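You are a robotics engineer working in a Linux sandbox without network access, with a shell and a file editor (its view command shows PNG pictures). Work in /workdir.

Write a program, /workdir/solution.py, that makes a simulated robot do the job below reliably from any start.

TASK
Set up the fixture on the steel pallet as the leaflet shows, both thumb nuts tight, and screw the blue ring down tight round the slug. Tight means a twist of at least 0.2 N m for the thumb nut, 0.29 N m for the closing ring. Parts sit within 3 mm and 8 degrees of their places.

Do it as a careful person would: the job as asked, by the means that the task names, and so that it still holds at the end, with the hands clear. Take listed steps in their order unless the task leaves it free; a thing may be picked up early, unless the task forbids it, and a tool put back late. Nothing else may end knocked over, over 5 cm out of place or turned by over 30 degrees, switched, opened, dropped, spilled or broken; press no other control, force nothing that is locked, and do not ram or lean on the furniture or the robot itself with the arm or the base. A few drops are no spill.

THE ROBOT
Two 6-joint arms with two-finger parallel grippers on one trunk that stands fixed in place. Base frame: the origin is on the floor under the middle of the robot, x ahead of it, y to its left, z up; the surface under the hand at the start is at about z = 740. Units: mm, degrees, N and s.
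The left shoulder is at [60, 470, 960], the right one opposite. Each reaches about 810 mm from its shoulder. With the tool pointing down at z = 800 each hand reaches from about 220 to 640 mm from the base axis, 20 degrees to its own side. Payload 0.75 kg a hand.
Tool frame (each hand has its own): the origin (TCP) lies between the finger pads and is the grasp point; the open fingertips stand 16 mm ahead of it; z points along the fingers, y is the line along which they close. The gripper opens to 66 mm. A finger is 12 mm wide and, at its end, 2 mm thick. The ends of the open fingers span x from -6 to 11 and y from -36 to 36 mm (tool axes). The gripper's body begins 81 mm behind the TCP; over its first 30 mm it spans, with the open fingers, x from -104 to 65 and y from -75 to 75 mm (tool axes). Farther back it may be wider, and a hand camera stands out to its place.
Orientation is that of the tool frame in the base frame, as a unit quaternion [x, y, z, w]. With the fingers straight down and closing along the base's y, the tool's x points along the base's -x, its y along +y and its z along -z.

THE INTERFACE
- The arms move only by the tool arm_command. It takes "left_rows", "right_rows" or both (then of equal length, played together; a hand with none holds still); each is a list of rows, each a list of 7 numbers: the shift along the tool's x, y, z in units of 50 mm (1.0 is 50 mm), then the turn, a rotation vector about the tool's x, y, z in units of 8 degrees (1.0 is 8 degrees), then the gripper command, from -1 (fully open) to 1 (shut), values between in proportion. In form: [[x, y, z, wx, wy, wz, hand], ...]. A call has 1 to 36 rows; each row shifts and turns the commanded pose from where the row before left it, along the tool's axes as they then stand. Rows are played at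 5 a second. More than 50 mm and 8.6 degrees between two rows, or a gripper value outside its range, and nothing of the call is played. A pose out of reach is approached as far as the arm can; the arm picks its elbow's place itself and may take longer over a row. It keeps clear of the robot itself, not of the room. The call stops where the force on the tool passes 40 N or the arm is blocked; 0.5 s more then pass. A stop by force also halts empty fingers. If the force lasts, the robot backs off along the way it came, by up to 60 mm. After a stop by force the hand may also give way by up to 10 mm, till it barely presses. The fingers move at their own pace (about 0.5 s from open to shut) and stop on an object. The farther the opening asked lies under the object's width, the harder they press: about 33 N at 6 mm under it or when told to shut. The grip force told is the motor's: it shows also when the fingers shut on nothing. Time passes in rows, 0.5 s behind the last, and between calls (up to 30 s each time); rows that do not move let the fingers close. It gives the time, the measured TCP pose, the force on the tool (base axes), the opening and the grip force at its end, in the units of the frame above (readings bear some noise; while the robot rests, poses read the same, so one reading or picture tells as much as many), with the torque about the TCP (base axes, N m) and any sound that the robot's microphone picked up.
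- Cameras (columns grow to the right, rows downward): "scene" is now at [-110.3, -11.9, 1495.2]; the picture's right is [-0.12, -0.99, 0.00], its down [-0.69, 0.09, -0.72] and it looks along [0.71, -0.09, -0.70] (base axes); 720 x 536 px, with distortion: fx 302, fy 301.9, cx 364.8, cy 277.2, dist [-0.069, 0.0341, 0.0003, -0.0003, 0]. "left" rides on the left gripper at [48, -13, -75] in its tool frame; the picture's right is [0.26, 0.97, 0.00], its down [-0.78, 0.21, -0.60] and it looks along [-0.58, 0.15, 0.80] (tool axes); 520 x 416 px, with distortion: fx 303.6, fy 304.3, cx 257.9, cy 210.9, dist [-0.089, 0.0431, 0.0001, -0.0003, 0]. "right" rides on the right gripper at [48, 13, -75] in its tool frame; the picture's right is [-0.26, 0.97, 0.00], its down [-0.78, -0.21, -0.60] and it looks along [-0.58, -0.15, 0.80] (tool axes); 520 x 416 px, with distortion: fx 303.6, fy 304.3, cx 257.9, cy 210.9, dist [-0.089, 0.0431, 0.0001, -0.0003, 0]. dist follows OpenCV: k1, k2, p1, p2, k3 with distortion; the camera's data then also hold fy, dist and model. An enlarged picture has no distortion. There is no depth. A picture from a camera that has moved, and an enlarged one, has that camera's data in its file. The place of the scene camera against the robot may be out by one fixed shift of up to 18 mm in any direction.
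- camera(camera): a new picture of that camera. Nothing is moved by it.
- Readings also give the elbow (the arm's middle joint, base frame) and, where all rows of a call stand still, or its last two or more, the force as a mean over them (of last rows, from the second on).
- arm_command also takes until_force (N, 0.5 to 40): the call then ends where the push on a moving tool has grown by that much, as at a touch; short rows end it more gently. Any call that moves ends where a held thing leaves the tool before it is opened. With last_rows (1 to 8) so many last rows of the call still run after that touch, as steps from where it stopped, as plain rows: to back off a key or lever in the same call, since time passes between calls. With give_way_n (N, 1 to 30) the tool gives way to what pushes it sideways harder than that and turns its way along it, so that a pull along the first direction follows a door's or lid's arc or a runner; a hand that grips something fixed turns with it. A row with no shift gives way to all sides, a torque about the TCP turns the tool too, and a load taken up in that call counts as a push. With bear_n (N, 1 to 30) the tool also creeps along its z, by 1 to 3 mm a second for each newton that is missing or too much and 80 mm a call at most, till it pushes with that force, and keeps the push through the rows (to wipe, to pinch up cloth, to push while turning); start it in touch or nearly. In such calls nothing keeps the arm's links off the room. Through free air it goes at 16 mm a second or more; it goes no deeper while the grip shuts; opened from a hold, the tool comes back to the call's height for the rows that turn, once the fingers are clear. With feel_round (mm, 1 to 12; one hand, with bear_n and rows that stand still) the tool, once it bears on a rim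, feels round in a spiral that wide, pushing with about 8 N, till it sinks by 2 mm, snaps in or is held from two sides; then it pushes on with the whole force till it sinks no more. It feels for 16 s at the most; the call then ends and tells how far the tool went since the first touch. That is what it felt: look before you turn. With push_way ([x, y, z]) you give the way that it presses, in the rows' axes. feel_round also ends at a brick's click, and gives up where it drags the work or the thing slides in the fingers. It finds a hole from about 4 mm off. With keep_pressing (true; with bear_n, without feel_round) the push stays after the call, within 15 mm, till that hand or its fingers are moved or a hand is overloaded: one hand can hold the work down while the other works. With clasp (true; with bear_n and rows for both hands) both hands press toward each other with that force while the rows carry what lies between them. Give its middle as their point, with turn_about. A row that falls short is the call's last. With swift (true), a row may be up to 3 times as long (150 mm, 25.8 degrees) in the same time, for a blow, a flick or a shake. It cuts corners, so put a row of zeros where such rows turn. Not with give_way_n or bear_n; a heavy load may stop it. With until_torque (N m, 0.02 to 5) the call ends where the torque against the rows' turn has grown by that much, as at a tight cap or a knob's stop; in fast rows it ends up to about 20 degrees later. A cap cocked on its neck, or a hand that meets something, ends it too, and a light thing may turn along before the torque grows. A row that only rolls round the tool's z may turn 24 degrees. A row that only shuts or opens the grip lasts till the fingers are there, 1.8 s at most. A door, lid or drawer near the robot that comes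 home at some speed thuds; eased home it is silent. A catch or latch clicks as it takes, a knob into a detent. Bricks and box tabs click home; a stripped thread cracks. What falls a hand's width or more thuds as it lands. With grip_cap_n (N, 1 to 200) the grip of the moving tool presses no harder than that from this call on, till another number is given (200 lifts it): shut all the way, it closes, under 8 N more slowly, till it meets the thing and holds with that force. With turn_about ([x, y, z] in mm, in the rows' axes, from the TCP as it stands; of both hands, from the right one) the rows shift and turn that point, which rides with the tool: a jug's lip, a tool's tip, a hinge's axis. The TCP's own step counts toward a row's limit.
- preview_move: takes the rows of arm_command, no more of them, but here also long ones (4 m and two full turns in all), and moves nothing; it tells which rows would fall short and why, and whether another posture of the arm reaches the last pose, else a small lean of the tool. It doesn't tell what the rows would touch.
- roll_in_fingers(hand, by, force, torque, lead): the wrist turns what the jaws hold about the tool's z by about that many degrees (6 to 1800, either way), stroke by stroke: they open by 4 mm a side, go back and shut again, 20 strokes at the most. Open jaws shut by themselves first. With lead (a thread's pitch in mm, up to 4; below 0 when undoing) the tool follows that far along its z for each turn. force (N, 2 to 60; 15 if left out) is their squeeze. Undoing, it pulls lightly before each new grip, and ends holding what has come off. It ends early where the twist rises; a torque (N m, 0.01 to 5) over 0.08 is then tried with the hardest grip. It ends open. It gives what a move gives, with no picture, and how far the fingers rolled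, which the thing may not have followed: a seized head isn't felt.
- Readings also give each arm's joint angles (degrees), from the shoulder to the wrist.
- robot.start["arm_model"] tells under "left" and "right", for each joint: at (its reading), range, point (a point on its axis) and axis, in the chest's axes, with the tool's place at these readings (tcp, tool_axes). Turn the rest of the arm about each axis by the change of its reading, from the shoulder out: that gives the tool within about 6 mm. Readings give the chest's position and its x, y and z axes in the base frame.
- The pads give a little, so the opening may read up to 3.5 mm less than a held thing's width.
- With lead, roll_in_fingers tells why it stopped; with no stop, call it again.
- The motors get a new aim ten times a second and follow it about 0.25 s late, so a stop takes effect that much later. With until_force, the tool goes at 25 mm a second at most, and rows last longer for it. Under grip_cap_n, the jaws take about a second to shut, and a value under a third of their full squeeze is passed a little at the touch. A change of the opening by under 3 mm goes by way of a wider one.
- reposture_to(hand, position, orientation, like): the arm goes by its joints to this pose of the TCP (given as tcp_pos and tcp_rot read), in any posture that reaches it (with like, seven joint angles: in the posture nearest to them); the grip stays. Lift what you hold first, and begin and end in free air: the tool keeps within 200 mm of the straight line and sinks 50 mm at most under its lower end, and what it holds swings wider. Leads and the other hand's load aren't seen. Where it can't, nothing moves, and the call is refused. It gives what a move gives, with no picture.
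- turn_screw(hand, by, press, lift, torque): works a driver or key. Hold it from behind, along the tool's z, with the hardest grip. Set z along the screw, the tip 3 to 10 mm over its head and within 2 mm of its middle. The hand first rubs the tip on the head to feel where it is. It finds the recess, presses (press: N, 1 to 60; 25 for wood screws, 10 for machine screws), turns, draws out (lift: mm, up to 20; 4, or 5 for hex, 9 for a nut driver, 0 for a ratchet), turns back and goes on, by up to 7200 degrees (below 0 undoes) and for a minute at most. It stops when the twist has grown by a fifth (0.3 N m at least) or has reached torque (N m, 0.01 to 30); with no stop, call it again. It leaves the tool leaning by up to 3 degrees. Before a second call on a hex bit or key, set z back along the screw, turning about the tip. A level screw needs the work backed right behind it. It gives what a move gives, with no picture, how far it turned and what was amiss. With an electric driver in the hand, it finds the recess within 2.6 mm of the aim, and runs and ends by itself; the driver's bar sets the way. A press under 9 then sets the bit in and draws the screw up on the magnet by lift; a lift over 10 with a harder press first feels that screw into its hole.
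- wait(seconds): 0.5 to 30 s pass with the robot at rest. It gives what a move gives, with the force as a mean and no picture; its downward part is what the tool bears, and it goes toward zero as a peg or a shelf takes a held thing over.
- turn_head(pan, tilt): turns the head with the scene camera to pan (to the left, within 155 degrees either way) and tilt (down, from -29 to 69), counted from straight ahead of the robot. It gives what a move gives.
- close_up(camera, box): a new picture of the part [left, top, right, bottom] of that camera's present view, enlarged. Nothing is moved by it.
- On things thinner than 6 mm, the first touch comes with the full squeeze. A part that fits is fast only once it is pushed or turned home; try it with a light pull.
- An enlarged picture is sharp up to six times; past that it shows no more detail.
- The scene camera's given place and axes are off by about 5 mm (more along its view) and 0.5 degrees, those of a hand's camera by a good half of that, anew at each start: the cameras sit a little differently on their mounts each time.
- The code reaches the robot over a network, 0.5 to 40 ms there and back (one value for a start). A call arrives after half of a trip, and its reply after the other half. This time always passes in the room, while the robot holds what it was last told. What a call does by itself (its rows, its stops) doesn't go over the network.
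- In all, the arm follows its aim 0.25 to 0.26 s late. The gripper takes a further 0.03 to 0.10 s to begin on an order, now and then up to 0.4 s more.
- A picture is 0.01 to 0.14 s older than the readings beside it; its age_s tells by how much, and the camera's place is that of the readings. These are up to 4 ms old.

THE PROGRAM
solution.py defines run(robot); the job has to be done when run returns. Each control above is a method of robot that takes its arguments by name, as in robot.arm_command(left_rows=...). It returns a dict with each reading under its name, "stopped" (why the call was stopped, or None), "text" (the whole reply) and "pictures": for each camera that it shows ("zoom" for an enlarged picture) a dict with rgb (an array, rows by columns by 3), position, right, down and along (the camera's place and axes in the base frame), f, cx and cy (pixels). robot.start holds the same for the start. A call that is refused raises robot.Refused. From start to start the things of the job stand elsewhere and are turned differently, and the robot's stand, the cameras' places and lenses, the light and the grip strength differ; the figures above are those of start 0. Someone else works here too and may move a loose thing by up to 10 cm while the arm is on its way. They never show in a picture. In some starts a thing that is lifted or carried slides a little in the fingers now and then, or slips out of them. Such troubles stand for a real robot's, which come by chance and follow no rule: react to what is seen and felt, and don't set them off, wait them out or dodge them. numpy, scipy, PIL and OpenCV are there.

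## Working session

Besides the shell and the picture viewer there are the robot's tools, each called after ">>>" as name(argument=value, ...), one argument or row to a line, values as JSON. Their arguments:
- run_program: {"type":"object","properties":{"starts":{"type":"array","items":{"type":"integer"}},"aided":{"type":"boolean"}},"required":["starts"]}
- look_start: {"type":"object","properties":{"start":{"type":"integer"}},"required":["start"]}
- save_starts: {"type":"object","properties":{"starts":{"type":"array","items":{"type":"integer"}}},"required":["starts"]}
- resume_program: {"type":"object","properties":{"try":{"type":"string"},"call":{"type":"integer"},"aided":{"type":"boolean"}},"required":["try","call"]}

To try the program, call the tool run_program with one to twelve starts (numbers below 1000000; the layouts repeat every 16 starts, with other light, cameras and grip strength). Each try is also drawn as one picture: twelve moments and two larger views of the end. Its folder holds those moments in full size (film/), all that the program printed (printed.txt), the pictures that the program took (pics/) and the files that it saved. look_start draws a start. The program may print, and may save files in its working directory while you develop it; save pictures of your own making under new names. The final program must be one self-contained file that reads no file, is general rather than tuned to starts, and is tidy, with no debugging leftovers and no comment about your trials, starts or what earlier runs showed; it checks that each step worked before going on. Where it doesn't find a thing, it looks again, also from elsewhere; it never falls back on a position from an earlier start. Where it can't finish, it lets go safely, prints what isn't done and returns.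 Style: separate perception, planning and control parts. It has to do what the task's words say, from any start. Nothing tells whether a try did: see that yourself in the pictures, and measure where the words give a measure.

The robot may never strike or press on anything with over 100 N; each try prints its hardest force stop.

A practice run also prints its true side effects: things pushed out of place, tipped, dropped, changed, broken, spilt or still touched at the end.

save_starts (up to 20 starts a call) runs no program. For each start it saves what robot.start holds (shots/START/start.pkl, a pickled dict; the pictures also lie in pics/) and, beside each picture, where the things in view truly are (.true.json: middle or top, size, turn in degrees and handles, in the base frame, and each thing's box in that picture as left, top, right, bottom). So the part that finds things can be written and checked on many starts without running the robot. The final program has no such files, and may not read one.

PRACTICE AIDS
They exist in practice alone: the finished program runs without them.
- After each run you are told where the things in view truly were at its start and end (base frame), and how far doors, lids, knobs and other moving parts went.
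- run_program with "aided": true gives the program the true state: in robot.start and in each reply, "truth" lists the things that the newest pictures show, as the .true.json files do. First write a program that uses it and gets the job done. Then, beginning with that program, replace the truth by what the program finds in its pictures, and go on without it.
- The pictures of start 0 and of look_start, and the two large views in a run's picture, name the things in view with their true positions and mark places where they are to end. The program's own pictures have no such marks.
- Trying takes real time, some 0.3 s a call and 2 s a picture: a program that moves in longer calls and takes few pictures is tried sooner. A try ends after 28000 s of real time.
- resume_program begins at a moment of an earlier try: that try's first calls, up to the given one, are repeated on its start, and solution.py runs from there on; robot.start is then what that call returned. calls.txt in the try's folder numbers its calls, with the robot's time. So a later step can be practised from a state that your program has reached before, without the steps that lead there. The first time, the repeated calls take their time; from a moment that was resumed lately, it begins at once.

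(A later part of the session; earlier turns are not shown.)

```bash
cd /workdir; for s in 83 85 89 92; do echo == $s; grep -E "ODD|SETBACK|PLAN|FAILED|BORNE" runs/031_start$s/log.txt | cut -c1-190; done
```

```text
== 83
ODD jaw right 0 False
ODD jaw right -48 True
ODD jaw right 48 True
PLAN jaw left cost 6.93 lean 48 depth 0 seat True [ 314.82 -169.38  767.41] [ 0.06 -0.01  1.  ] [-0.07  1.    0.01] [404.92  50.18 806.  ] [-0.  0.  1.]
SETBACK the jaw is not where it was
PLAN jaw right cost 13.08 lean -90 depth 0 seat False [ 366.1  -104.12  767.44] [ 0.07 -0.01  1.  ] [-0.03  1.    0.01] [ 295.72 -169.69  756.  ] [1. 0. 0.]
SETBACK the jaw slipped out of the fingers
PLAN jaw right cost 13.09 lean -90 depth 0 seat False [ 365.8  -104.6   767.31] [ 0.06 -0.01  1.  ] [0.   1.   0.01] [ 295.72 -169.69  756.  ] [1. 0. 0.]
SETBACK the jaw slipped out of the fingers
PLAN jaw right cost 13.09 lean -90 depth 0 seat False [ 365.4  -104.57  767.32] [ 0.06 -0.01  1.  ] [0.01 1.   0.01] [ 295.72 -169.69  756.  ] [1. 0. 0.]
SETBACK the jaw slipped out of the fingers
PLAN jaw right cost 13.03 lean -90 depth 0 seat False [ 365.38 -104.17  767.99] [0.07 0.03 1.  ] [ 0.08  1.   -0.04] [ 295.72 -169.69  756.  ] [1. 0. 0.]
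SETBACK the jaw slipped out of the fingers
PLAN jaw right cost 13.02 lean -90 depth 0 seat False [ 364.22 -104.77  768.04] [0.07 0.03 1.  ] [ 0.09  1.   -0.04] [ 295.72 -169.69  756.  ] [1. 0. 0.]
PLAN jaw right cost 13.82 lean 90 depth 0 seat False [ 365.64 -104.91  765.63] [0.06 0.03 1.  ] [-0.06 -1.    0.03] [ 295.72 -169.69  756.  ] [1. 0. 0.]
PLAN jaw right cost 13.40 lean -90 depth 0 seat False [ 365.66 -105.25  765.83] [0.04 0.01 1.  ] [ 0.06  1.   -0.01] [ 295.72 -169.69  756.  ] [1. 0. 0.]
SETBACK the fingers did not close on the jaw as they should
PLAN jaw right cost 8.93 lean -75 depth 7 seat False [ 355.98 -104.69  767.67] [-0.11 -0.08 -0.99] [ 0.12  0.99 -0.09] [ 295.72 -169.69  776.1 ] [1. 0. 0.]
FAILED jaw
ODD ring right -42 True
PLAN ring right cost 3.23 lean -42 depth 7 seat True [ 317.63 -168.84  787.07] [-0.98 -0.14  0.13] [-0.14  0.99  0.  ] [404.92  50.19 818.  ] [-0.  0.  1.]
BORNE 3.0
ODD jaw right 90 True
ODD jaw left -62 True
SETBACK odd the fingers did not close on the jaw as they should
PLAN jaw right cost 8.94 lean -75 depth 7 seat False [ 356.26 -104.98  767.63] [-0.11 -0.07 -0.99] [ 0.12  0.99 -0.09] [ 295.72 -169.69  776.1 ] [1. 0. 0.]
PLAN jaw right cost 13.44 lean -90 depth 0 seat False [ 366.11 -105.57  765.73] [ 0.06 -0.01  1.  ] [0.06 1.   0.01] [ 295.72 -169.69  756.  ] [1. 0. 0.]
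SETBACK the fingers did not close on the jaw as they should
PLAN jaw right cost 8.93 lean -75 depth 7 seat False [ 356.8  -104.84  767.6 ] [-0.11 -0.07 -0.99] [ 0.12  0.99 -0.08] [ 295.72 -169.69  776.1 ] [1. 0. 0.]
PLAN jaw right cost 13.41 lean -90 depth 0 seat False [ 366.51 -105.54  765.91] [ 0.05 -0.02  1.  ] [0.06 1.   0.01] [ 295.72 -169.69  756.  ] [1. 0. 0.]
SETBACK the fingers did not close on the jaw as they should
PLAN jaw right cost 8.94 lean -75 depth 7 seat False [ 356.6  -104.54  767.61] [-0.11 -0.07 -0.99] [ 0.12  0.99 -0.09] [ 295.72 -169.69  776.1 ] [1. 0. 0.]
PLAN jaw right cost 13.41 lean -90 depth 0 seat False [ 366.31 -105.28  765.91] [ 0.05 -0.02  1.  ] [0.07 1.   0.02] [ 295.72 -169.69  756.  ] [1. 0. 0.]
SETBACK the fingers did not close on the jaw as they should
PLAN jaw right cost 8.93 lean -75 depth 7 seat False [ 356.59 -104.35  767.56] [-0.11 -0.07 -0.99] [ 0.13  0.99 -0.08] [ 295.72 -169.69  776.1 ] [1. 0. 0.]
PLAN jaw right cost 13.41 lean -90 depth 0 seat False [ 366.29 -105.1   765.87] [ 0.05 -0.02  1.  ] [0.07 1.   0.01] [ 295.72 -169.69  756.  ] [1. 0. 0.]
SETBACK the fingers did not close on the jaw as they should
PLAN jaw right cost 8.92 lean -75 depth 7 seat False [ 357.1  -104.35  767.45] [-0.11 -0.06 -0.99] [ 0.13  0.99 -0.08] [ 295.72 -169.69  776.1 ] [1. 0. 0.]
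FAILED jaw
ODD nut right 42 True
PLAN nut left cost 3.98 lean 48 depth 6.5 seat True [ 313.68 -173.4   771.06] [ 0.99  0.12 -0.05] [-0.12  0.99  0.02] [404.74 112.18 806.  ] [-0.  0.  1.]
PLAN nut left cost 3.73 lean 48 depth 6.5 seat True [ 313.23 -171.06  772.25] [ 0.99  0.11 -0.04] [-0.1   0.99  0.02] [404.75 112.16 806.  ] [-0.  0.  1.]
SETBACK the arm was stopped: a pose was out of reach
BORNE 4.0
ODD jaw right 0 False
ODD jaw right 42 True
SETBACK odd the fingers did not close on the jaw as they should
PLAN jaw right cost 15.49 lean -105 depth 0 seat False [ 340.63 -146.21  768.4 ] [0.06 0.11 0.99] [-0.89  0.45  0.01] [ 295.79 -189.69  756.  ] [1. 0. 0.]
SETBACK the jaw slipped out of the fingers
PLAN jaw right cost 7.00 lean 42 depth 0 seat True [ 340.21 -146.47  768.91] [0.09 0.08 0.99] [ 0.89 -0.45 -0.04] [404.95  50.18 806.  ] [-0.  0.  1.]
PLAN jaw right cost 17.34 lean -120 depth 0 seat False [ 339.83 -146.66  768.9 ] [0.02 0.05 1.  ] [-0.89  0.45  0.  ] [ 451.13 -158.64  756.  ] [-0.87  0.5  -0.  ]
SETBACK the jaw slipped out of the fingers
SETBACK no plan
PLAN jaw right cost 7.23 lean 48 depth 0 seat True [ 319.1  -144.39  767.81] [0.08 0.03 1.  ] [-0.55  0.83  0.02] [404.95  50.19 806.  ] [-0.  0.  1.]
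PLAN jaw right cost 13.50 lean -90 depth 0 seat False [ 320.37 -145.05  765.77] [ 0. -0.  1.] [-0.55  0.84  0.  ] [ 298.16 -140.19  756.  ] [ 0.87 -0.5   0.  ]
SETBACK the jaw slipped out of the fingers
PLAN jaw right cost 14.17 lean 105 depth 0 seat False [ 360.83 -104.31  775.81] [-0.54  0.11  0.83] [-0.83  0.05 -0.55] [ 418.23 -159.76  756.  ] [ 0.87 -0.5   0.  ]
PLAN jaw right cost 13.76 lean -90 depth 0 seat False [ 368.04 -103.22  766.47] [0.08 0.02 1.  ] [ 0.08  1.   -0.03] [ 418.23 -159.76  756.  ] [ 0.87 -0.5   0.  ]
SETBACK the fingers did not close on the jaw as they should
PLAN jaw right cost 13.62 lean -90 depth 0 seat False [ 320.06 -144.14  766.77] [0.05 0.03 1.  ] [-0.52  0.86  0.01] [ 298.16 -140.19  756.  ] [ 0.87 -0.5   0.  ]
SETBACK the jaw slipped out of the fingers
FAILED jaw
== 85
ODD jaw right -5 False
ODD jaw right 42 True
SETBACK odd the fingers did not close on the jaw as they should
PLAN jaw left cost 16.31 lean -105 depth 0 seat False [389.34 -84.   768.42] [0.1  0.04 0.99] [ 0.65 -0.76 -0.04] [365.47 185.6  756.  ] [-0.5  -0.87 -0.  ]
PLAN jaw left cost 17.39 lean -120 depth 0 seat False [390.88 -83.92 765.41] [0.06 0.04 1.  ] [ 0.64 -0.77 -0.01] [355.96 188.12 756.  ] [ 0. -1. -0.]
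SETBACK the jaw slipped out of the fingers
PLAN jaw right cost 9.84 lean -48 depth 0 seat False [389.94 -83.23 768.31] [0.07 0.08 0.99] [-0.61  0.79 -0.02] [356.01 169.12 758.  ] [ 0. -0.  1.]
PLAN jaw left cost 16.91 lean -120 depth 0 seat False [391.54 -84.48 765.21] [ 0.   -0.01  1.  ] [ 0.63 -0.78 -0.01] [355.96 188.12 756.  ] [ 0. -1. -0.]
SETBACK the jaw slipped out of the fingers
PLAN jaw right cost 9.82 lean -48 depth 0 seat False [390.26 -83.62 768.19] [0.06 0.08 0.99] [-0.61  0.79 -0.02] [356.01 169.12 758.  ] [ 0. -0.  1.]
PLAN jaw left cost 16.69 lean -120 depth 0 seat False [391.7  -84.81 765.11] [ 0.   -0.01  1.  ] [ 0.63 -0.78 -0.01] [355.96 188.12 756.  ] [ 0. -1. -0.]
SETBACK the jaw slipped out of the fingers
PLAN jaw right cost 15.96 lean -90 depth 0 seat False [389.99 -82.94 768.27] [0.09 0.04 1.  ] [ 0.65 -0.76 -0.03] [393.07 -80.29 756.  ] [-0.87  0.5   0.  ]
SETBACK the fingers did not close on the jaw as they should
PLAN jaw right cost 10.16 lean -48 depth 0 seat False [390.14 -82.21 768.39] [0.07 0.09 0.99] [-0.63  0.78 -0.02] [356.01 169.12 758.  ] [ 0. -0.  1.]
PLAN jaw left cost 16.79 lean -120 depth 0 seat False [391.69 -83.38 765.25] [ 0.01 -0.    1.  ] [ 0.64 -0.77 -0.01] [355.96 188.12 756.  ] [ 0. -1. -0.]
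SETBACK the jaw slipped out of the fingers
FAILED jaw
ODD ring left -42 True
PLAN ring left cost 3.69 lean -42 depth 7 seat True [356.91 170.25 786.97] [ 0.85 -0.53 -0.06] [-0.53 -0.85  0.  ] [447.16 108.87 818.  ] [-0.  0.  1.]
BORNE 3.0
ODD jaw right -90 True
SETBACK odd the jaw slipped out of the fingers
PLAN jaw right cost 9.66 lean -48 depth 0 seat False [388.32 -83.73 768.44] [0.06 0.09 0.99] [-0.61  0.79 -0.03] [356.01 169.12 758.  ] [ 0. -0.  1.]
PLAN jaw left cost 16.74 lean -120 depth 0 seat False [389.87 -84.99 765.11] [-0.   -0.01  1.  ] [ 0.62 -0.78 -0.01] [355.96 188.12 756.  ] [ 0. -1. -0.]
SETBACK the jaw slipped out of the fingers
PLAN jaw right cost 15.09 lean 90 depth 0 seat False [385.51 -80.5  771.24] [-0.01  0.21  0.98] [-0.54  0.82 -0.18] [394.79  -5.87 756.  ] [-0.97 -0.26  0.  ]
PLAN jaw right cost 15.35 lean -90 depth 0 seat False [389.24 -81.14 765.6 ] [0.07 0.04 1.  ] [ 0.63 -0.78 -0.01] [393.07 -80.29 756.  ] [-0.87  0.5   0.  ]
SETBACK the fingers did not close on the jaw as they should
PLAN jaw right cost 15.27 lean -105 depth 0 seat False [387.   -80.26 772.7 ] [ 0.27 -0.13  0.95] [ 0.7  -0.66 -0.29] [356.49 -29.88 756.  ] [-0.  1.  0.]
SETBACK the jaw slipped out of the fingers
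PLAN jaw right cost 15.17 lean 90 depth 0 seat False [386.16 -80.95 771.02] [-0.    0.2   0.98] [-0.52  0.84 -0.17] [394.79  -5.87 756.  ] [-0.97 -0.26  0.  ]
SETBACK the jaw slipped out of the fingers
PLAN jaw right cost 15.10 lean -90 depth 0 seat False [385.8  -81.87 771.04] [-0.    0.2   0.98] [-0.52  0.84 -0.17] [393.07 -80.29 756.  ] [-0.87  0.5   0.  ]
PLAN jaw right cost 24.46 lean 90 depth 0 seat False [386.75 -85.17 767.53] [-0.27 -0.2   0.94] [-0.6  0.8  0. ] [394.79  -5.87 756.  ] [-0.97 -0.26  0.  ]
PLAN jaw right cost 14.89 lean 90 depth 0 seat False [389.3  -83.42 764.83] [ 0.01 -0.    1.  ] [ 0.6  -0.8  -0.01] [394.79  -5.87 756.  ] [-0.97 -0.26  0.  ]
SETBACK the jaw slipped out of the fingers
FAILED jaw
ODD nut right 48 True
PLAN nut right cost 4.26 lean 48 depth 6.5 seat True [581.88  -9.31 771.05] [-0.5   0.87 -0.02] [-0.87 -0.5  -0.01] [447.32  46.87 806.  ] [-0.  0.  1.]
BORNE 3.0
ODD jaw right 0 False
ODD jaw left -48 True
PLAN jaw left cost 14.09 lean 90 depth 0 seat False [356.13 225.88 768.29] [ 0.1 -0.   1. ] [ 0.36  0.93 -0.03] [365.32 245.6  756.  ] [-0.5  -0.87 -0.  ]
PLAN jaw left cost 7.67 lean -48 depth 0 seat True [357.64 226.47 765.67] [ 0.06 -0.03  1.  ] [-0.35 -0.94 -0.  ] [447.18 108.79 806.  ] [-0.  0.  1.]
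SETBACK the jaw slipped out of the fingers
PLAN jaw right cost 14.86 lean 105 depth 0 seat False [385.17 -82.1  772.95] [-0.07  0.36  0.93] [-0.36  0.86 -0.36] [453.07 -80.15 756.  ] [-0.87  0.5   0.  ]
PLAN jaw right cost 15.26 lean -90 depth 0 seat False [389.45 -81.99 765.56] [0.07 0.03 1.  ] [ 0.58 -0.81 -0.01] [453.07 -80.15 756.  ] [-0.87  0.5   0.  ]
SETBACK the jaw slipped out of the fingers
PLAN jaw left cost 12.77 lean 120 depth 3 seat False [345.27 252.38 780.09] [ 0.88  0.42 -0.23] [-0.33  0.18 -0.93] [365.32 245.59 776.1 ] [-0.5  -0.87 -0.  ]
SETBACK the jaw is not where it was
PLAN jaw right cost 14.76 lean 105 depth 0 seat False [385.14 -81.74 773.35] [-0.06  0.33  0.94] [-0.41  0.85 -0.33] [453.07 -80.15 756.  ] [-0.87  0.5   0.  ]
PLAN jaw right cost 15.17 lean 90 depth 0 seat False [389.68 -81.6  765.57] [0.07 0.03 1.  ] [ 0.59 -0.81 -0.02] [394.79  -5.87 756.  ] [-0.97 -0.26  0.  ]
PLAN jaw right cost 18.78 lean -48 depth 0 seat False [389.46 -80.98 765.07] [0.07 0.06 1.  ] [-0.59  0.81 -0.  ] [376.45 -10.83 758.  ] [ 0. -0.  1.]
SETBACK no plan
FAILED jaw
== 89
ODD jaw right 42 True
SETBACK odd the jaw is not where it was
BORNE 1.0
ODD ring right -42 True
SETBACK odd the ring is not where it was
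BORNE 1.0
ODD jaw right 0 False
ODD jaw right 42 True
PLAN jaw right cost 13.39 lean -90 depth 0 seat False [ 485.38 -116.11  767.33] [0.07 0.   1.  ] [-0.07  1.    0.  ] [ 384.01 -236.14  756.  ] [ 1.   -0.01  0.  ]
SETBACK the jaw slipped out of the fingers
PLAN jaw right cost 13.43 lean -90 depth 0 seat False [ 483.32 -117.16  767.49] [0.08 0.   1.  ] [-0.05  1.    0.  ] [ 384.01 -236.14  756.  ] [ 1.   -0.01  0.  ]
SETBACK the jaw slipped out of the fingers
PLAN jaw right cost 6.90 lean -42 depth 0 seat True [ 483.   -118.48  767.43] [ 0.07 -0.    1.  ] [ 0.03 -1.   -0.01] [435.29   3.1  806.  ] [-0.  0.  1.]
SETBACK the jaw slipped out of the fingers
PLAN jaw right cost 6.91 lean -42 depth 0 seat True [ 487.52 -118.8   767.32] [ 0.07 -0.    1.  ] [ 0. -1. -0.] [435.3   3.1 806. ] [-0.  0.  1.]
SETBACK the jaw slipped out of the fingers
PLAN jaw right cost 6.85 lean -42 depth 0 seat True [ 487.86 -118.03  767.53] [0.07 0.01 1.  ] [-0.05 -1.    0.01] [435.3   3.1 806. ] [-0.  0.  1.]
SETBACK the jaw slipped out of the fingers
PLAN jaw right cost 6.97 lean -42 depth 0 seat True [ 488.03 -116.42  767.31] [ 0.07 -0.    1.  ] [-0.06 -1.    0.  ] [435.31   3.11 806.  ] [-0.  0.  1.]
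SETBACK the jaw slipped out of the fingers
PLAN jaw right cost 4.96 lean -35 depth 0 seat True [313.68  33.15 769.04] [-0.06  0.15  0.99] [ 0.33 -0.93  0.16] [435.32   3.11 806.  ] [-0.  0.  1.]
PLAN jaw left cost 10.33 lean 90 depth 3 seat False [310.01  30.26 766.15] [-0.23 -0.11 -0.97] [-0.43  0.9   0.  ] [388.56 134.34 776.1 ] [0.87 0.5  0.  ]
PLAN jaw left cost 4.27 lean -48 depth 7 seat True [405.18 143.64 766.05] [ 0. -0. -1.] [0.87 0.5  0.  ] [435.36   3.   806.  ] [-0.  0.  1.]
FAILED jaw
ODD nut right 42 True
PLAN nut right cost 4.24 lean -48 depth 6.5 seat True [ 386.03 -157.67  770.95] [-0.78 -0.62  0.09] [-0.62  0.78  0.  ] [435.67  65.1  806.  ] [-0.  0.  1.]
BORNE 3.0
ODD jaw right 0 False
ODD jaw right -48 True
SETBACK odd the fingers did not close on the jaw as they should
PLAN jaw left cost 7.02 lean 48 depth 0 seat True [406.18 143.32 765.56] [-0.13  0.22 -0.97] [0.86 0.5  0.  ] [435.36   3.1  806.  ] [-0.  0.  1.]
SETBACK the jaw slipped out of the fingers
PLAN jaw right cost 6.60 lean -48 depth 0 seat True [ 320.33 -156.84  768.66] [ 0.04 -0.11  0.99] [ 1.    0.02 -0.04] [435.36   3.1  806.  ] [-0.  0.  1.]
PLAN jaw right cost 13.84 lean -90 depth 0 seat False [ 321.91 -157.05  766.2 ] [-0.01 -0.08  1.  ] [-1.   -0.02 -0.01] [ 326.61 -225.33  756.  ] [0.87 0.5  0.  ]
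SETBACK the fingers did not close on the jaw as they should
SETBACK no plan
PLAN jaw right cost 13.49 lean -90 depth 0 seat False [ 320.45 -157.05  768.58] [ 0.03 -0.11  0.99] [-1.   -0.02  0.03] [ 326.61 -225.33  756.  ] [0.87 0.5  0.  ]
SETBACK the jaw is not where it was
SETBACK no plan
PLAN jaw right cost 13.50 lean -90 depth 0 seat False [322.36 -68.15 768.74] [ 0.05 -0.12  0.99] [-0.99 -0.15  0.03] [ 326.61 -225.33  756.  ] [0.87 0.5  0.  ]
SETBACK the jaw slipped out of the fingers
PLAN jaw right cost 13.06 lean -90 depth 0 seat False [323.11 -65.62 768.83] [ 0.06 -0.11  0.99] [ 0.99  0.16 -0.04] [ 326.61 -225.33  756.  ] [0.87 0.5  0.  ]
PLAN jaw right cost 14.53 lean -90 depth 0 seat False [325.2  -65.84 765.56] [ 0.04 -0.15  0.99] [-0.99 -0.17  0.02] [ 326.61 -225.33  756.  ] [0.87 0.5  0.  ]
SETBACK the fingers did not close on the jaw as they should
FAILED jaw
== 92
ODD jaw right 42 True
SETBACK odd the fingers did not close on the jaw as they should
PLAN jaw right cost 13.66 lean -90 depth 0 seat False [ 370.37 -185.32  768.08] [ 0.04 -0.09  1.  ] [ 0.98  0.2  -0.02] [ 458.19 -271.51  756.  ] [ 0.71 -0.7  -0.  ]
PLAN jaw right cost 14.29 lean 90 depth 0 seat False [ 372.33 -185.71  765.34] [ 0.04 -0.06  1.  ] [-0.98 -0.21  0.03] [ 458.19 -271.51  756.  ] [ 0.71 -0.7  -0.  ]
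SETBACK the jaw is not where it was
PLAN jaw right cost 13.87 lean 90 depth 0 seat False [ 297.69 -165.41  768.14] [ 0.05 -0.08  1.  ] [-0.97 -0.24  0.03] [ 458.19 -271.51  756.  ] [ 0.71 -0.7  -0.  ]
SETBACK the jaw slipped out of the fingers
PLAN jaw right cost 13.73 lean -90 depth 0 seat False [ 297.97 -158.05  768.22] [ 0.05 -0.08  1.  ] [ 0.98  0.21 -0.03] [ 458.19 -271.51  756.  ] [ 0.71 -0.7  -0.  ]
PLAN jaw right cost 14.50 lean 90 depth 0 seat False [ 299.36 -158.49  765.73] [ 0.05 -0.1   0.99] [-0.98 -0.22  0.02] [ 458.19 -271.51  756.  ] [ 0.71 -0.7  -0.  ]
SETBACK the fingers did not close on the jaw as they should
PLAN jaw right cost 13.88 lean 90 depth 0 seat False [ 297.98 -158.06  768.18] [ 0.04 -0.09  1.  ] [-0.98 -0.21  0.03] [ 458.19 -271.51  756.  ] [ 0.71 -0.7  -0.  ]
SETBACK the jaw slipped out of the fingers
PLAN jaw right cost 13.88 lean 90 depth 0 seat False [ 297.61 -154.32  768.19] [ 0.05 -0.08  1.  ] [-0.97 -0.23  0.03] [ 458.19 -271.51  756.  ] [ 0.71 -0.7  -0.  ]
SETBACK the jaw slipped out of the fingers
PLAN jaw right cost 13.88 lean 90 depth 0 seat False [ 297.64 -149.8   768.12] [ 0.05 -0.08  1.  ] [-0.97 -0.25  0.02] [ 458.19 -271.51  756.  ] [ 0.71 -0.7  -0.  ]
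SETBACK the jaw slipped out of the fingers
PLAN jaw right cost 13.88 lean 90 depth 0 seat False [ 297.46 -149.17  768.14] [ 0.05 -0.08  1.  ] [-0.97 -0.25  0.02] [ 458.19 -271.51  756.  ] [ 0.71 -0.7  -0.  ]
SETBACK the jaw slipped out of the fingers
FAILED jaw
ODD ring right -42 True
PLAN ring right cost 3.57 lean -42 depth 7 seat True [ 350.93 -186.15  787.26] [ 0.1   0.99 -0.13] [ 0.99 -0.1  -0.02] [401.85 -45.58 818.  ] [ 0. -0.  1.]
BORNE 3.0
ODD jaw right 42 True
SETBACK odd the fingers did not close on the jaw as they should
PLAN jaw right cost 13.63 lean 90 depth 0 seat False [ 297.85 -148.55  767.43] [ 0.02 -0.04  1.  ] [-0.97 -0.25  0.01] [ 458.19 -271.51  756.  ] [ 0.71 -0.7  -0.  ]
PLAN jaw right cost 13.86 lean -90 depth 0 seat False [ 298.92 -148.32  765.4 ] [ 0.02 -0.02  1.  ] [ 0.97  0.25 -0.01] [ 458.19 -271.51  756.  ] [ 0.71 -0.7  -0.  ]
PLAN jaw right cost 14.18 lean 90 depth 0 seat False [ 298.81 -148.89  765.5 ] [ 0.03 -0.06  1.  ] [-0.97 -0.25  0.02] [ 458.19 -271.51  756.  ] [ 0.71 -0.7  -0.  ]
SETBACK the fingers did not close on the jaw as they should
PLAN jaw right cost 14.59 lean -90 depth 0 seat False [ 369.59 -253.82  776.52] [-0.14  0.53  0.83] [-0.97 -0.25  0.  ] [ 395.26 -294.67  756.  ] [ 0.86  0.5  -0.  ]
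SETBACK no plan
PLAN jaw right cost 13.62 lean 90 depth 0 seat False [ 297.24 -148.39  768.17] [ 0.04 -0.07  1.  ] [-0.97 -0.24  0.02] [ 458.19 -271.51  756.  ] [ 0.71 -0.7  -0.  ]
PLAN jaw right cost 13.90 lean -90 depth 0 seat False [ 298.78 -148.44  765.62] [ 0.03 -0.04  1.  ] [ 0.97  0.25 -0.02] [ 458.19 -271.51  756.  ] [ 0.71 -0.7  -0.  ]
PLAN jaw right cost 14.20 lean 90 depth 0 seat False [ 298.8  -148.85  765.6 ] [ 0.04 -0.07  1.  ] [-0.97 -0.25  0.02] [ 458.19 -271.51  756.  ] [ 0.71 -0.7  -0.  ]
SETBACK the fingers did not close on the jaw as they should
PLAN jaw right cost 14.23 lean -75 depth 0 seat False [ 375.31 -257.76  771.61] [-0.16  0.31  0.94] [0.96 0.28 0.06] [ 458.19 -271.51  756.  ] [ 0.71 -0.7  -0.  ]
FAILED jaw
ODD nut right 55 True
ODD nut right 42 True
PLAN nut right cost 4.96 lean 35 depth 4 seat True [530.75 -23.59 771.27] [-1.   -0.04  0.05] [ 0.05 -0.99  0.1 ] [403.68 -99.82 806.  ] [ 0. -0.  1.]
PLAN nut right cost 5.82 lean 42 depth 4 seat True [530.33 -22.23 771.4 ] [-0.99 -0.12 -0.02] [ 0.12 -0.99  0.01] [403.66 -99.93 806.  ] [ 0. -0.  1.]
SETBACK the arm was stopped: a pose was out of reach
BORNE 4.0
FAILED to place jaw
```

```bash
cd /workdir; cat src/b_models.py | sed -n 1,159p; grep -n -B3 -A3 -i "stop" runs/031_start92/log.txt | cut -c1-170 | head -40
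```

```text
# The kit. A part's origin is the middle of its foot and its z points up; a jaw's origin lies
# on the axis of its bore, with its back toward y.
BENCH_Z, BOARD_THICKNESS = 740.0, 18.0
BOARD_Z = BENCH_Z + BOARD_THICKNESS
BOARD_SIZE = np.array([539.0, 299.0])
PALLET_TOP, STUD_TOP, STUD_X, PIN_X = 22.0, 69.2, 62.0, 38.0
RISER_TOP, FLANGE_TOP, BOSS_TOP = 14.0, 12.0, 36.0
PIN_DEPTH, BORE_DEPTH, RING_Z = 16.0, 24.0, 60.0
HEIGHT = dict(pin=40.0, slug=58.0, nut=17.0, ring=30.0, jaw=38.0, riser=RISER_TOP, chuck=BOSS_TOP)
ROUND_KINDS, PLATES = ('pin', 'slug', 'nut', 'ring'), ('riser', 'chuck')
UP, DOWN, OUT, IN = (0, 1), (0, -1), (1, 0), (-1, 0)


def drill(shape, z, holes, face=UP):
    for (x, radius), sign in itertools.product(holes, (-1, 1)):
        shape.circle(radius, z, face, face, centre=(sign * x, 0), weight=1.5)


def make_pallet():
    shape = Shape()
    shape.slab(169.8, 99.8, 0, PALLET_TOP - 0.3)
    drill(shape, PALLET_TOP, [(PIN_X, 5.25)])
    for x in (-STUD_X, STUD_X):
        shape.tube(4.0, PALLET_TOP, STUD_TOP, centre=(x, 0), bevel=1.0)
        shape.barrel(3.85, PALLET_TOP + 1, STUD_TOP - 2, (x, 0), 0.6)
        shape.circle(3.0, STUD_TOP, UP, (1, 1), (x, 0), 0.6)
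    return shape


def make_plate(thickness):
    shape = Shape()
    shape.slab(149.7, 55.8, 0.2, thickness - 0.1)
    for z, face in ((thickness - 0.1, UP), (0.2, DOWN)):
        drill(shape, z, [(PIN_X, 5.43), (STUD_X, 4.78)], face)
    return shape


def make_chuck():
    shape = make_plate(FLANGE_TOP)
    shape.tube(23.0, FLANGE_TOP, BOSS_TOP, 18.5, bevel=1.3)
    shape.barrel(23.0, FLANGE_TOP + 8, BOSS_TOP - 2, weight=0.5)
    shape.circle(21.85, BOSS_TOP, UP, (1, 1), weight=0.8)
    shape.circle(19.65, BOSS_TOP, UP, (-1, 1), weight=0.6)
    shape.circle(18.45, BOSS_TOP - 1.2, IN, (-1, 1), weight=0.8)
    shape.circle(22.7, FLANGE_TOP, UP, OUT, weight=0.5, hollow=1)
    return shape


def make_rod(radius, length, chamfer, depth):
    shape = Shape()
    shape.tube(radius, 0, length, bevel=chamfer + 0.2)
    shape.skin = np.vstack([shape.skin, np.outer(np.arange(6, length - 4, 7), Z)])
    shape.barrel(radius, depth, length - depth, weight=0.7)
    for end, face, sign in ((length, UP, 1), (0, DOWN, -1)):
        shape.circle(radius - chamfer, end, face, (1, sign))
        shape.circle(radius, end - sign * depth, OUT, (1, sign), weight=0.7)
    return shape


def make_nut():
    shape = Shape()
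    shape.tube(13.0, 5.0, 17.0, 4.3, bevel=1.0)
    shape.tube(8.0, 0.0, 7.0, 4.3, bevel=1.0)
    shape.barrel(12.9, 6.0, 15.5)
    shape.barrel(8.0, 0.5, 4.5, weight=0.5)
    shape.circle(12.25, 17.0, UP, (1, 1))
    shape.circle(12.9, 5.7, DOWN, OUT)
    shape.circle(7.95, 0.4, DOWN, OUT, weight=0.7)
    for end, face, sign in ((17.0, UP, 1), (0.0, DOWN, -1)):
        shape.circle(5.04, end, face, (-1, sign))
        shape.circle(4.3, end - sign * 0.9, (-1, sign), (-1, sign), weight=0.7)
    return shape


def make_ring():
    shape = Shape()
    shape.tube(29.0, 0.0, 26.0, 23.3, bevel=1.3)
    shape.tube(27.0, 24.0, 30.0, 14.1, bevel=1.3)
    shape.barrel(29.0, 2.0, 24.0)
    shape.circle(25.85, 30.0, UP, (1, 1))
    shape.circle(14.8, 30.0, UP, (-1, 1))
    shape.circle(14.1, 29.0, IN, (-1, 1), weight=0.6)
    shape.circle(28.5, 0.5, OUT, DOWN)
    shape.circle(24.0, 0.0, DOWN, DOWN)
    return shape


def make_jaw():
    outer, inner, cut, top = 18.1, 13.0, 2.0, 38.0
    shape = Shape()
    shape.tube(outer, 0, top, inner, bevel=0.8, cut=cut)
    shape.barrel(outer, 1, top - 1, half_angle=83)
    for end, face, sign, bore in ((top, UP, 1, 14.55), (0.0, DOWN, -1, inner)):
        shape.circle(outer, end - sign * 0.7, OUT, (1, sign), half_angle=83)
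        shape.circle(outer - 0.75, end, face, (1, sign), half_angle=83, weight=0.3)
        shape.circle(bore, end, face, (-1, max(sign, 0)), half_angle=81)
    shape.circle(inner, top - 1.5, IN, (-1, 1), half_angle=81, weight=0.7)
    for sign in (-1, 1):
        far, near = (sign * np.sqrt(radius ** 2 - cut ** 2) for radius in (outer, inner))
        shape.line((far, cut, 1), (far, cut, top - 1), -Y, sign * X, step=2)
        shape.line((near, cut, 1), (near, cut, top - 2), -Y, -sign * X, 0.4, step=2)
        shape.line((near, cut, 0), (far - 0.7 * sign, cut, 0), -Y, -Z, step=1.5)
        shape.line((near + 1.5 * sign, cut, top), (far - 0.7 * sign, cut, top), -Y, Z, step=1.5)
    return shape


def make_board():
    shape = Shape()
    shape.slab(*BOARD_SIZE, -BOARD_THICKNESS, -0.5, 0.3, step=10)
    shape.deck = 0.0
    return shape


def make_holder():
    shape = Shape()
    shape.slab(79.8, 27.8, 0, 19.8)
    drill(shape, 19.8, [(23.0, 5.5)])
    return shape


def make_finger(side):
    """One finger in the tool's frame when the gripper is shut."""
    def section(z):
        back = 16.0 - z
        wide, inner, outer = 5.05 + 0.308 * back, 0.065 * back, 0.3 + 0.262 * back
        return [np.array([2.55 + a * (wide - c), side * b, z])
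                for a in (1, -1) for b, c in ((inner, 0), (outer, 0.06 * back))]

    shape, tip, waist = Shape(), section(16.0), section(-24.0)
    shape.hull(tip + section(-40.0), bevel=1.0, step=3)
    shape.hull(section(-36.0) + [(x, side * y, z) for x in (-22, 27) for y in (7.5, 30) for z in (-50, -81)], step=8)
    shape.line(tip[0], waist[0], -side * Y, unit((1, 0, 0.3)), step=1.5)
    shape.line(tip[2], waist[2], -side * Y, unit((-1, 0, 0.3)), step=1.5)
    shape.line(tip[1], waist[1], unit((0, side, 0.3)), unit((1, 0, 0.3)), step=1.5)
    shape.line(tip[0], tip[2], -side * Y, Z, 2.0, step=1.0)
    return shape


def make_palm():
    """The gripper's body with its cameras."""
    shape = Shape()
    shape.box((-28, -92, -125), (40, 92, -81), 12)
    shape.box((-110, -30, -175), (30, 30, -102), 12)
    shape.box((46, -30, -105), (70, 30, -68), 8)
    return shape


def trunk_distance(points):
    """How far points are from the robot's platform and the pedestals of its arms."""
    x, y, z = points.T
    return np.minimum(np.maximum(x - 180, z - 842), np.maximum(np.hypot(x - 60, np.abs(y) - 470) - 130, z - 1000))


SHAPES = dict(pallet=make_pallet(), riser=make_plate(RISER_TOP), chuck=make_chuck(), nut=make_nut(),
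              pin=make_rod(5.0, 40.0, 1.25, 1.4), slug=make_rod(12.5, 58.0, 1.4, 1.7), ring=make_ring(),
              jaw=make_jaw(), board=make_board(), holder=make_holder(), palm=make_palm())
FINGERS = {side: make_finger(side) for side in (-1, 1)}
13-PLAN jaw right cost 13.87 lean 90 depth 0 seat False [ 297.69 -165.41  768.14] [ 0.05 -0.08  1.  ] [-0.97 -0.24  0.03] [ 458.19 -271.51  756.  ] [ 0.71 -0.7  -0.  ]
14-   look5 c56 t99 r d [ 0.4 -0.4 -0.7 -0.  -0.1 -0.2] q0.76 jaw0.71 1.1s
15-   look6 c60 t106 r d [-0.7 -0.3  0.  -0.   0.   0. ] q0.71 jaw0.68 0.4s
16:   CALL 68 arm_command {} | t: 119.5 / right joints allow a turn about the tool's z of: [140.0, -210.0] / stopped in row 4 (right hand): the held thing left the tool; 
17-SETBACK the jaw slipped out of the fingers
18-SURVEY4 c77 4s pallet0.89 holder0.95 riser0.93 chuck0.84 ring0.79 slug0.74 nut0.79 nut0.79 pin0.67 jaw0.73 jaw0.77 pin0.75 missing []
19-PLAN jaw right cost 13.73 lean -90 depth 0 seat False [ 297.97 -158.05  768.22] [ 0.05 -0.08  1.  ] [ 0.98  0.21 -0.03] [ 458.19 -271.51  756.  ] [ 0.71 -0.7  -0.  ]
--
26-PLAN jaw right cost 13.88 lean 90 depth 0 seat False [ 297.98 -158.06  768.18] [ 0.04 -0.09  1.  ] [-0.98 -0.21  0.03] [ 458.19 -271.51  756.  ] [ 0.71 -0.7  -0.  ]
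27-   look10 c106 t187 r d [ 0.1  0.5  0.1  0.1 -0.1 -0.1] q0.77 jaw0.74 0.4s
28-   look11 c110 t193 r d [-0.1 -0.3 -0.1 -0.   0.   0. ] q0.73 jaw0.71 0.4s
29:   CALL 115 arm_command {} | t: 203.0 / right joints allow a turn about the tool's z of: [150.0, -200.0] / stopped in row 4 (right hand): the held thing left the tool;
30-SETBACK the jaw slipped out of the fingers
31-SURVEY6 c124 7s pallet0.89 holder0.95 riser0.93 chuck0.84 slug0.74 nut0.79 nut0.79 pin0.67 jaw0.73 ring0.78 jaw0.79 pin0.77 missing []
32-PLAN jaw right cost 13.88 lean 90 depth 0 seat False [ 297.61 -154.32  768.19] [ 0.05 -0.08  1.  ] [-0.97 -0.23  0.03] [ 458.19 -271.51  756.  ] [ 0.71 -0.7  -0.  ]
33-   look12 c128 t228 r d [-0.2  0.   0.1  0.   0.   0. ] q0.76 jaw0.75 0.7s
34-   look13 c132 t235 r d [ 0.2 -0.1 -0.1 -0.   0.  -0. ] q0.74 jaw0.72 0.5s
35:   CALL 135 arm_command {} | t: 243.2 / right joints allow a turn about the tool's z of: [140.0, -200.0] / stopped in row 4 (right hand): the held thing left the tool;
36-SETBACK the jaw slipped out of the fingers
37-SURVEY7 c144 4s pallet0.89 holder0.95 riser0.93 chuck0.84 slug0.74 nut0.79 nut0.79 pin0.67 jaw0.73 ring0.78 jaw0.80 pin0.74 missing []
38-PLAN jaw right cost 13.88 lean 90 depth 0 seat False [ 297.64 -149.8   768.12] [ 0.05 -0.08  1.  ] [-0.97 -0.25  0.02] [ 458.19 -271.51  756.  ] [ 0.71 -0.7  -0.  ]
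39-   look14 c148 t265 r d [-0.1 -0.   0.1 -0.   0.   0.1] q0.75 pin0.71 jaw0.75 0.6s
40-   look15 c152 t271 r d [ 0.2 -0.1 -0.   0.  -0.   0. ] q0.76 pin0.77 jaw0.71 0.5s
41:   CALL 156 arm_command {} | t: 281.5 / right joints allow a turn about the tool's z of: [140.0, -200.0] / stopped in row 4 (right hand): the held thing left the tool;
42-SETBACK the jaw slipped out of the fingers
43-SURVEY8 c165 3s pallet0.89 holder0.95 riser0.93 chuck0.84 slug0.74 nut0.79 nut0.79 pin0.67 jaw0.73 ring0.78 pin0.74 jaw0.79 missing []
44-PLAN jaw right cost 13.88 lean 90 depth 0 seat False [ 297.46 -149.17  768.14] [ 0.05 -0.08  1.  ] [-0.97 -0.25  0.02] [ 458.19 -271.51  756.  ] [ 0.71 -0.7  -0.  ]
45-   look16 c169 t303 r d [-0.2 -0.1  0.2 -0.   0.  -0.1] q0.74 pin0.68 jaw0.74 0.8s
46-   look17 c173 t311 r d [ 0.2 -0.  -0.1 -0.  -0.   0. ] q0.77 pin0.83 jaw0.72 0.4s
47:   CALL 176 arm_command {} | t: 319.3 / right joints allow a turn about the tool's z of: [140.0, -200.0] / stopped in row 4 (right hand): the held thing left the tool;
48-SETBACK the jaw slipped out of the fingers
49-FAILED jaw
50-ODD ring right -42 True
--
56-   look21 c206 t376 r d [-0.4 -0.2 -1.  -0.2  0.2  0. ] q0.72 ring0.85 1.0s
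57-   look22 c210 t380 r d [ 0.1  0.1 -0.1  0.  -0.   0. ] q0.74 ring0.89 0.6s
58-   look23 c217 t396 r d [-0.8 -0.7 -0.4 -0.5 -0.1  0.3] q0.79 ring0.92 hold [ 0.1  0.1 -0.2 -0.3 -0.1  0.5] 1.1s
59:   CALL 220 arm_command {} | t: 406.1 / right hand out of reach, approached as far as the arm can: row 2 (row 2: joint 2 at its end (1 is at the shoulder); short by 22
60:   CALL 221 arm_command {} | t: 407.1 / right hand out of reach, approached as far as the arm can: row 1 (row 1: joint 2 at its end (1 is at the shoulder); short by 12
61:   CALL 222 arm_command {} | t: 408.1 / right hand out of reach, approached as far as the arm can: row 1 (row 1: joint 2 at its end (1 is at the shoulder); short by 12
```

```bash
cd /workdir; cat dev/t43.py; cat dev/t34.py | head -70
```

```text
from t32 import *
job,seats=rebuild('030_start65','jaw',6); P=job.handler.planner; part=job.loose('jaw')[0]; w=job.world
for name,st in (('down',turn(X,90)),('up',turn(X,-90)),('up12',turn(X,-90)@turn(Z,12)),('inv',turn(X,180))):
    for xy in ((468,-146),(350,-150),(560,-100),(400,200)):
        out=[]
        for yaw in (0,70,160,250):
            part.pose=resting(part,shift(*xy,0)@turn(Z,yaw)@st); p=P.transfer(part,seats[:1])
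            out.append('NONE' if p.arm is None else f'{p.cost:.0f}:l{p.grasp.lean}d{p.grasp.depth}z{p.end[2,2]:.0f}r{P.room(p.start@p.grasp.pose,p.grasp.opening,part):.1f}')
        print(name,xy,*out,flush=True)
import os; os.environ['OPENBLAS_NUM_THREADS']='1'
from t21 import *
import mujoco
def geoms(kind):
    cyl=lambda r,a,b,x=0: f'<geom type="cylinder" size="{r/1e3} {(b-a)/2e3}" pos="{x/1e3} 0 {(a+b)/2e3}"/>'
    box=lambda l,w,a,b: f'<geom type="box" size="{l/2e3} {w/2e3} {(b-a)/2e3}" pos="0 0 {(a+b)/2e3}"/>'
    if kind=='jaw':
        return ''.join(f'<geom type="box" size="0.0025 0.0030 0.019" pos="{.0155*np.cos(a)} {.0155*np.sin(a)} 0.019" euler="0 0 {np.degrees(a)}"/>' for a in np.radians(np.linspace(18,162,8)))
    return dict(pallet=box(170,100,0,22)+cyl(4,22,69,62)+cyl(4,22,69,-62),board=box(539,299,-18,0),holder=box(80,28,0,20),riser=box(150,56,0,14),chuck=box(150,56,0,12)+cyl(23,12,36),
      nut=cyl(13,5.5,17)+cyl(8,0,5.5),ring=cyl(29,0,26)+cyl(26,26,30),pin=cyl(5,0,40),slug=cyl(12.5,0,58))[kind]
def drop(w,part,pose,vel,rnd):
    def at(p): q=Rotation.from_matrix(p[:3,:3]).as_quat(); return f'pos="{p[0,3]/1e3} {p[1,3]/1e3} {p[2,3]/1e3}" quat="{q[3]} {q[0]} {q[1]} {q[2]}"'
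    xml='<mujoco><option timestep="0.001" cone="elliptic"/><default><geom density="2700" condim="6" friction="0.5 0.003 0.0002" solref="0.004 1"/></default><worldbody><geom type="box" size="0.35 0.7 0.02" pos="0.565 0 0.72"/><geom type="plane" size="3 3 1"/>'
    xml+=''.join(f'<body {at(b.pose)}>{geoms(b.kind)}</body>' for b in w.bodies if b is not part)+f'<body {at(pose)}><freejoint/>{geoms(part.kind)}</body></worldbody></mujoco>'
    m=mujoco.MjModel.from_xml_string(xml); d=mujoco.MjData(m); d.qvel[:3]=vel/1e3; d.qvel[3:]=rnd.normal(0,1.0,3)
    mujoco.mj_step(m,d,3000)
    q=d.qpos; return frame(Rotation.from_quat([*q[4:7],q[3]]).as_matrix(),q[:3]*1e3)
if __name__=='__main__':
  kinds=sys.argv[1].split(','); N=int(sys.argv[2])
  for s in map(int,sys.argv[3:]):
    job=mk(s); w=job.world; P=job.handler.planner; rnd=np.random.default_rng(s)
    for seats in job.groups:
        for it in range(8):
            empty=[x for x in seats if not x.part]
            if not empty: break
            plan,part=min(((P.transfer(p,empty),p) for p in job.loose(seats[0].kind)),key=lambda e:e[0].cost)
            if part.kind in kinds and not plan.slides:
                arm=plan.arm; part.pose=plan.start; arm.q=arm.calibration.solve(shift(20*Z*(part.kind in PLATES))@plan.start@plan.grasp.pose); arm.load=part; arm.hold=inverse(plan.grasp.pose); arm.opening=0
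                arm.link.reading[arm.side+'_gripper_width']=plan.grasp.width
                path=P.route(arm,shift(Z*(plan.seat.hover if plan.seat else 18))@plan.end@plan.grasp.pose); arm.load=None
                poses=[arm.calibration.pose(q)@arm.hold for q in [arm.q]+path]
                for n in range(N):
                    k=min(len(poses)-1,int(rnd.uniform(1,16))); t0=time.time()
                    part.pose=drop(w,part,poses[k],(poses[k]-poses[k-1])[:3,3]*5*(k<len(poses)-1),rnd); pose=part.pose
                    p=P.transfer(part,empty) if part.middle[2]>700 else Transfer(np.inf)
                    print(s,part.kind,f'k{k}/{len(poses)} h{poses[k][2,3]-758:.0f}',part.middle.round(),f'tilt {angle_between(part.axis,Z):.0f}','->','NONE' if p.arm is None else f'{p.cost:.1f}'+' slide'*p.slides+' pinch'*(p.grasp.width in (14,36) and part.kind in PLATES),f'{time.time()-t0:.0f}s',flush=True)
                    if p.arm is None: pickle.dump((s,[(b.kind,b.pose,b.loose) for b in w.bodies],w.bodies.index(part)),open(f'/tmp/none_{part.kind}_{s}_{it}_{n}.pkl','wb'))
            part.pose=plan.end if plan.seat else settled(part,plan.end)
            if plan.seat is not None: plan.seat.part=part; part.loose=False
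```

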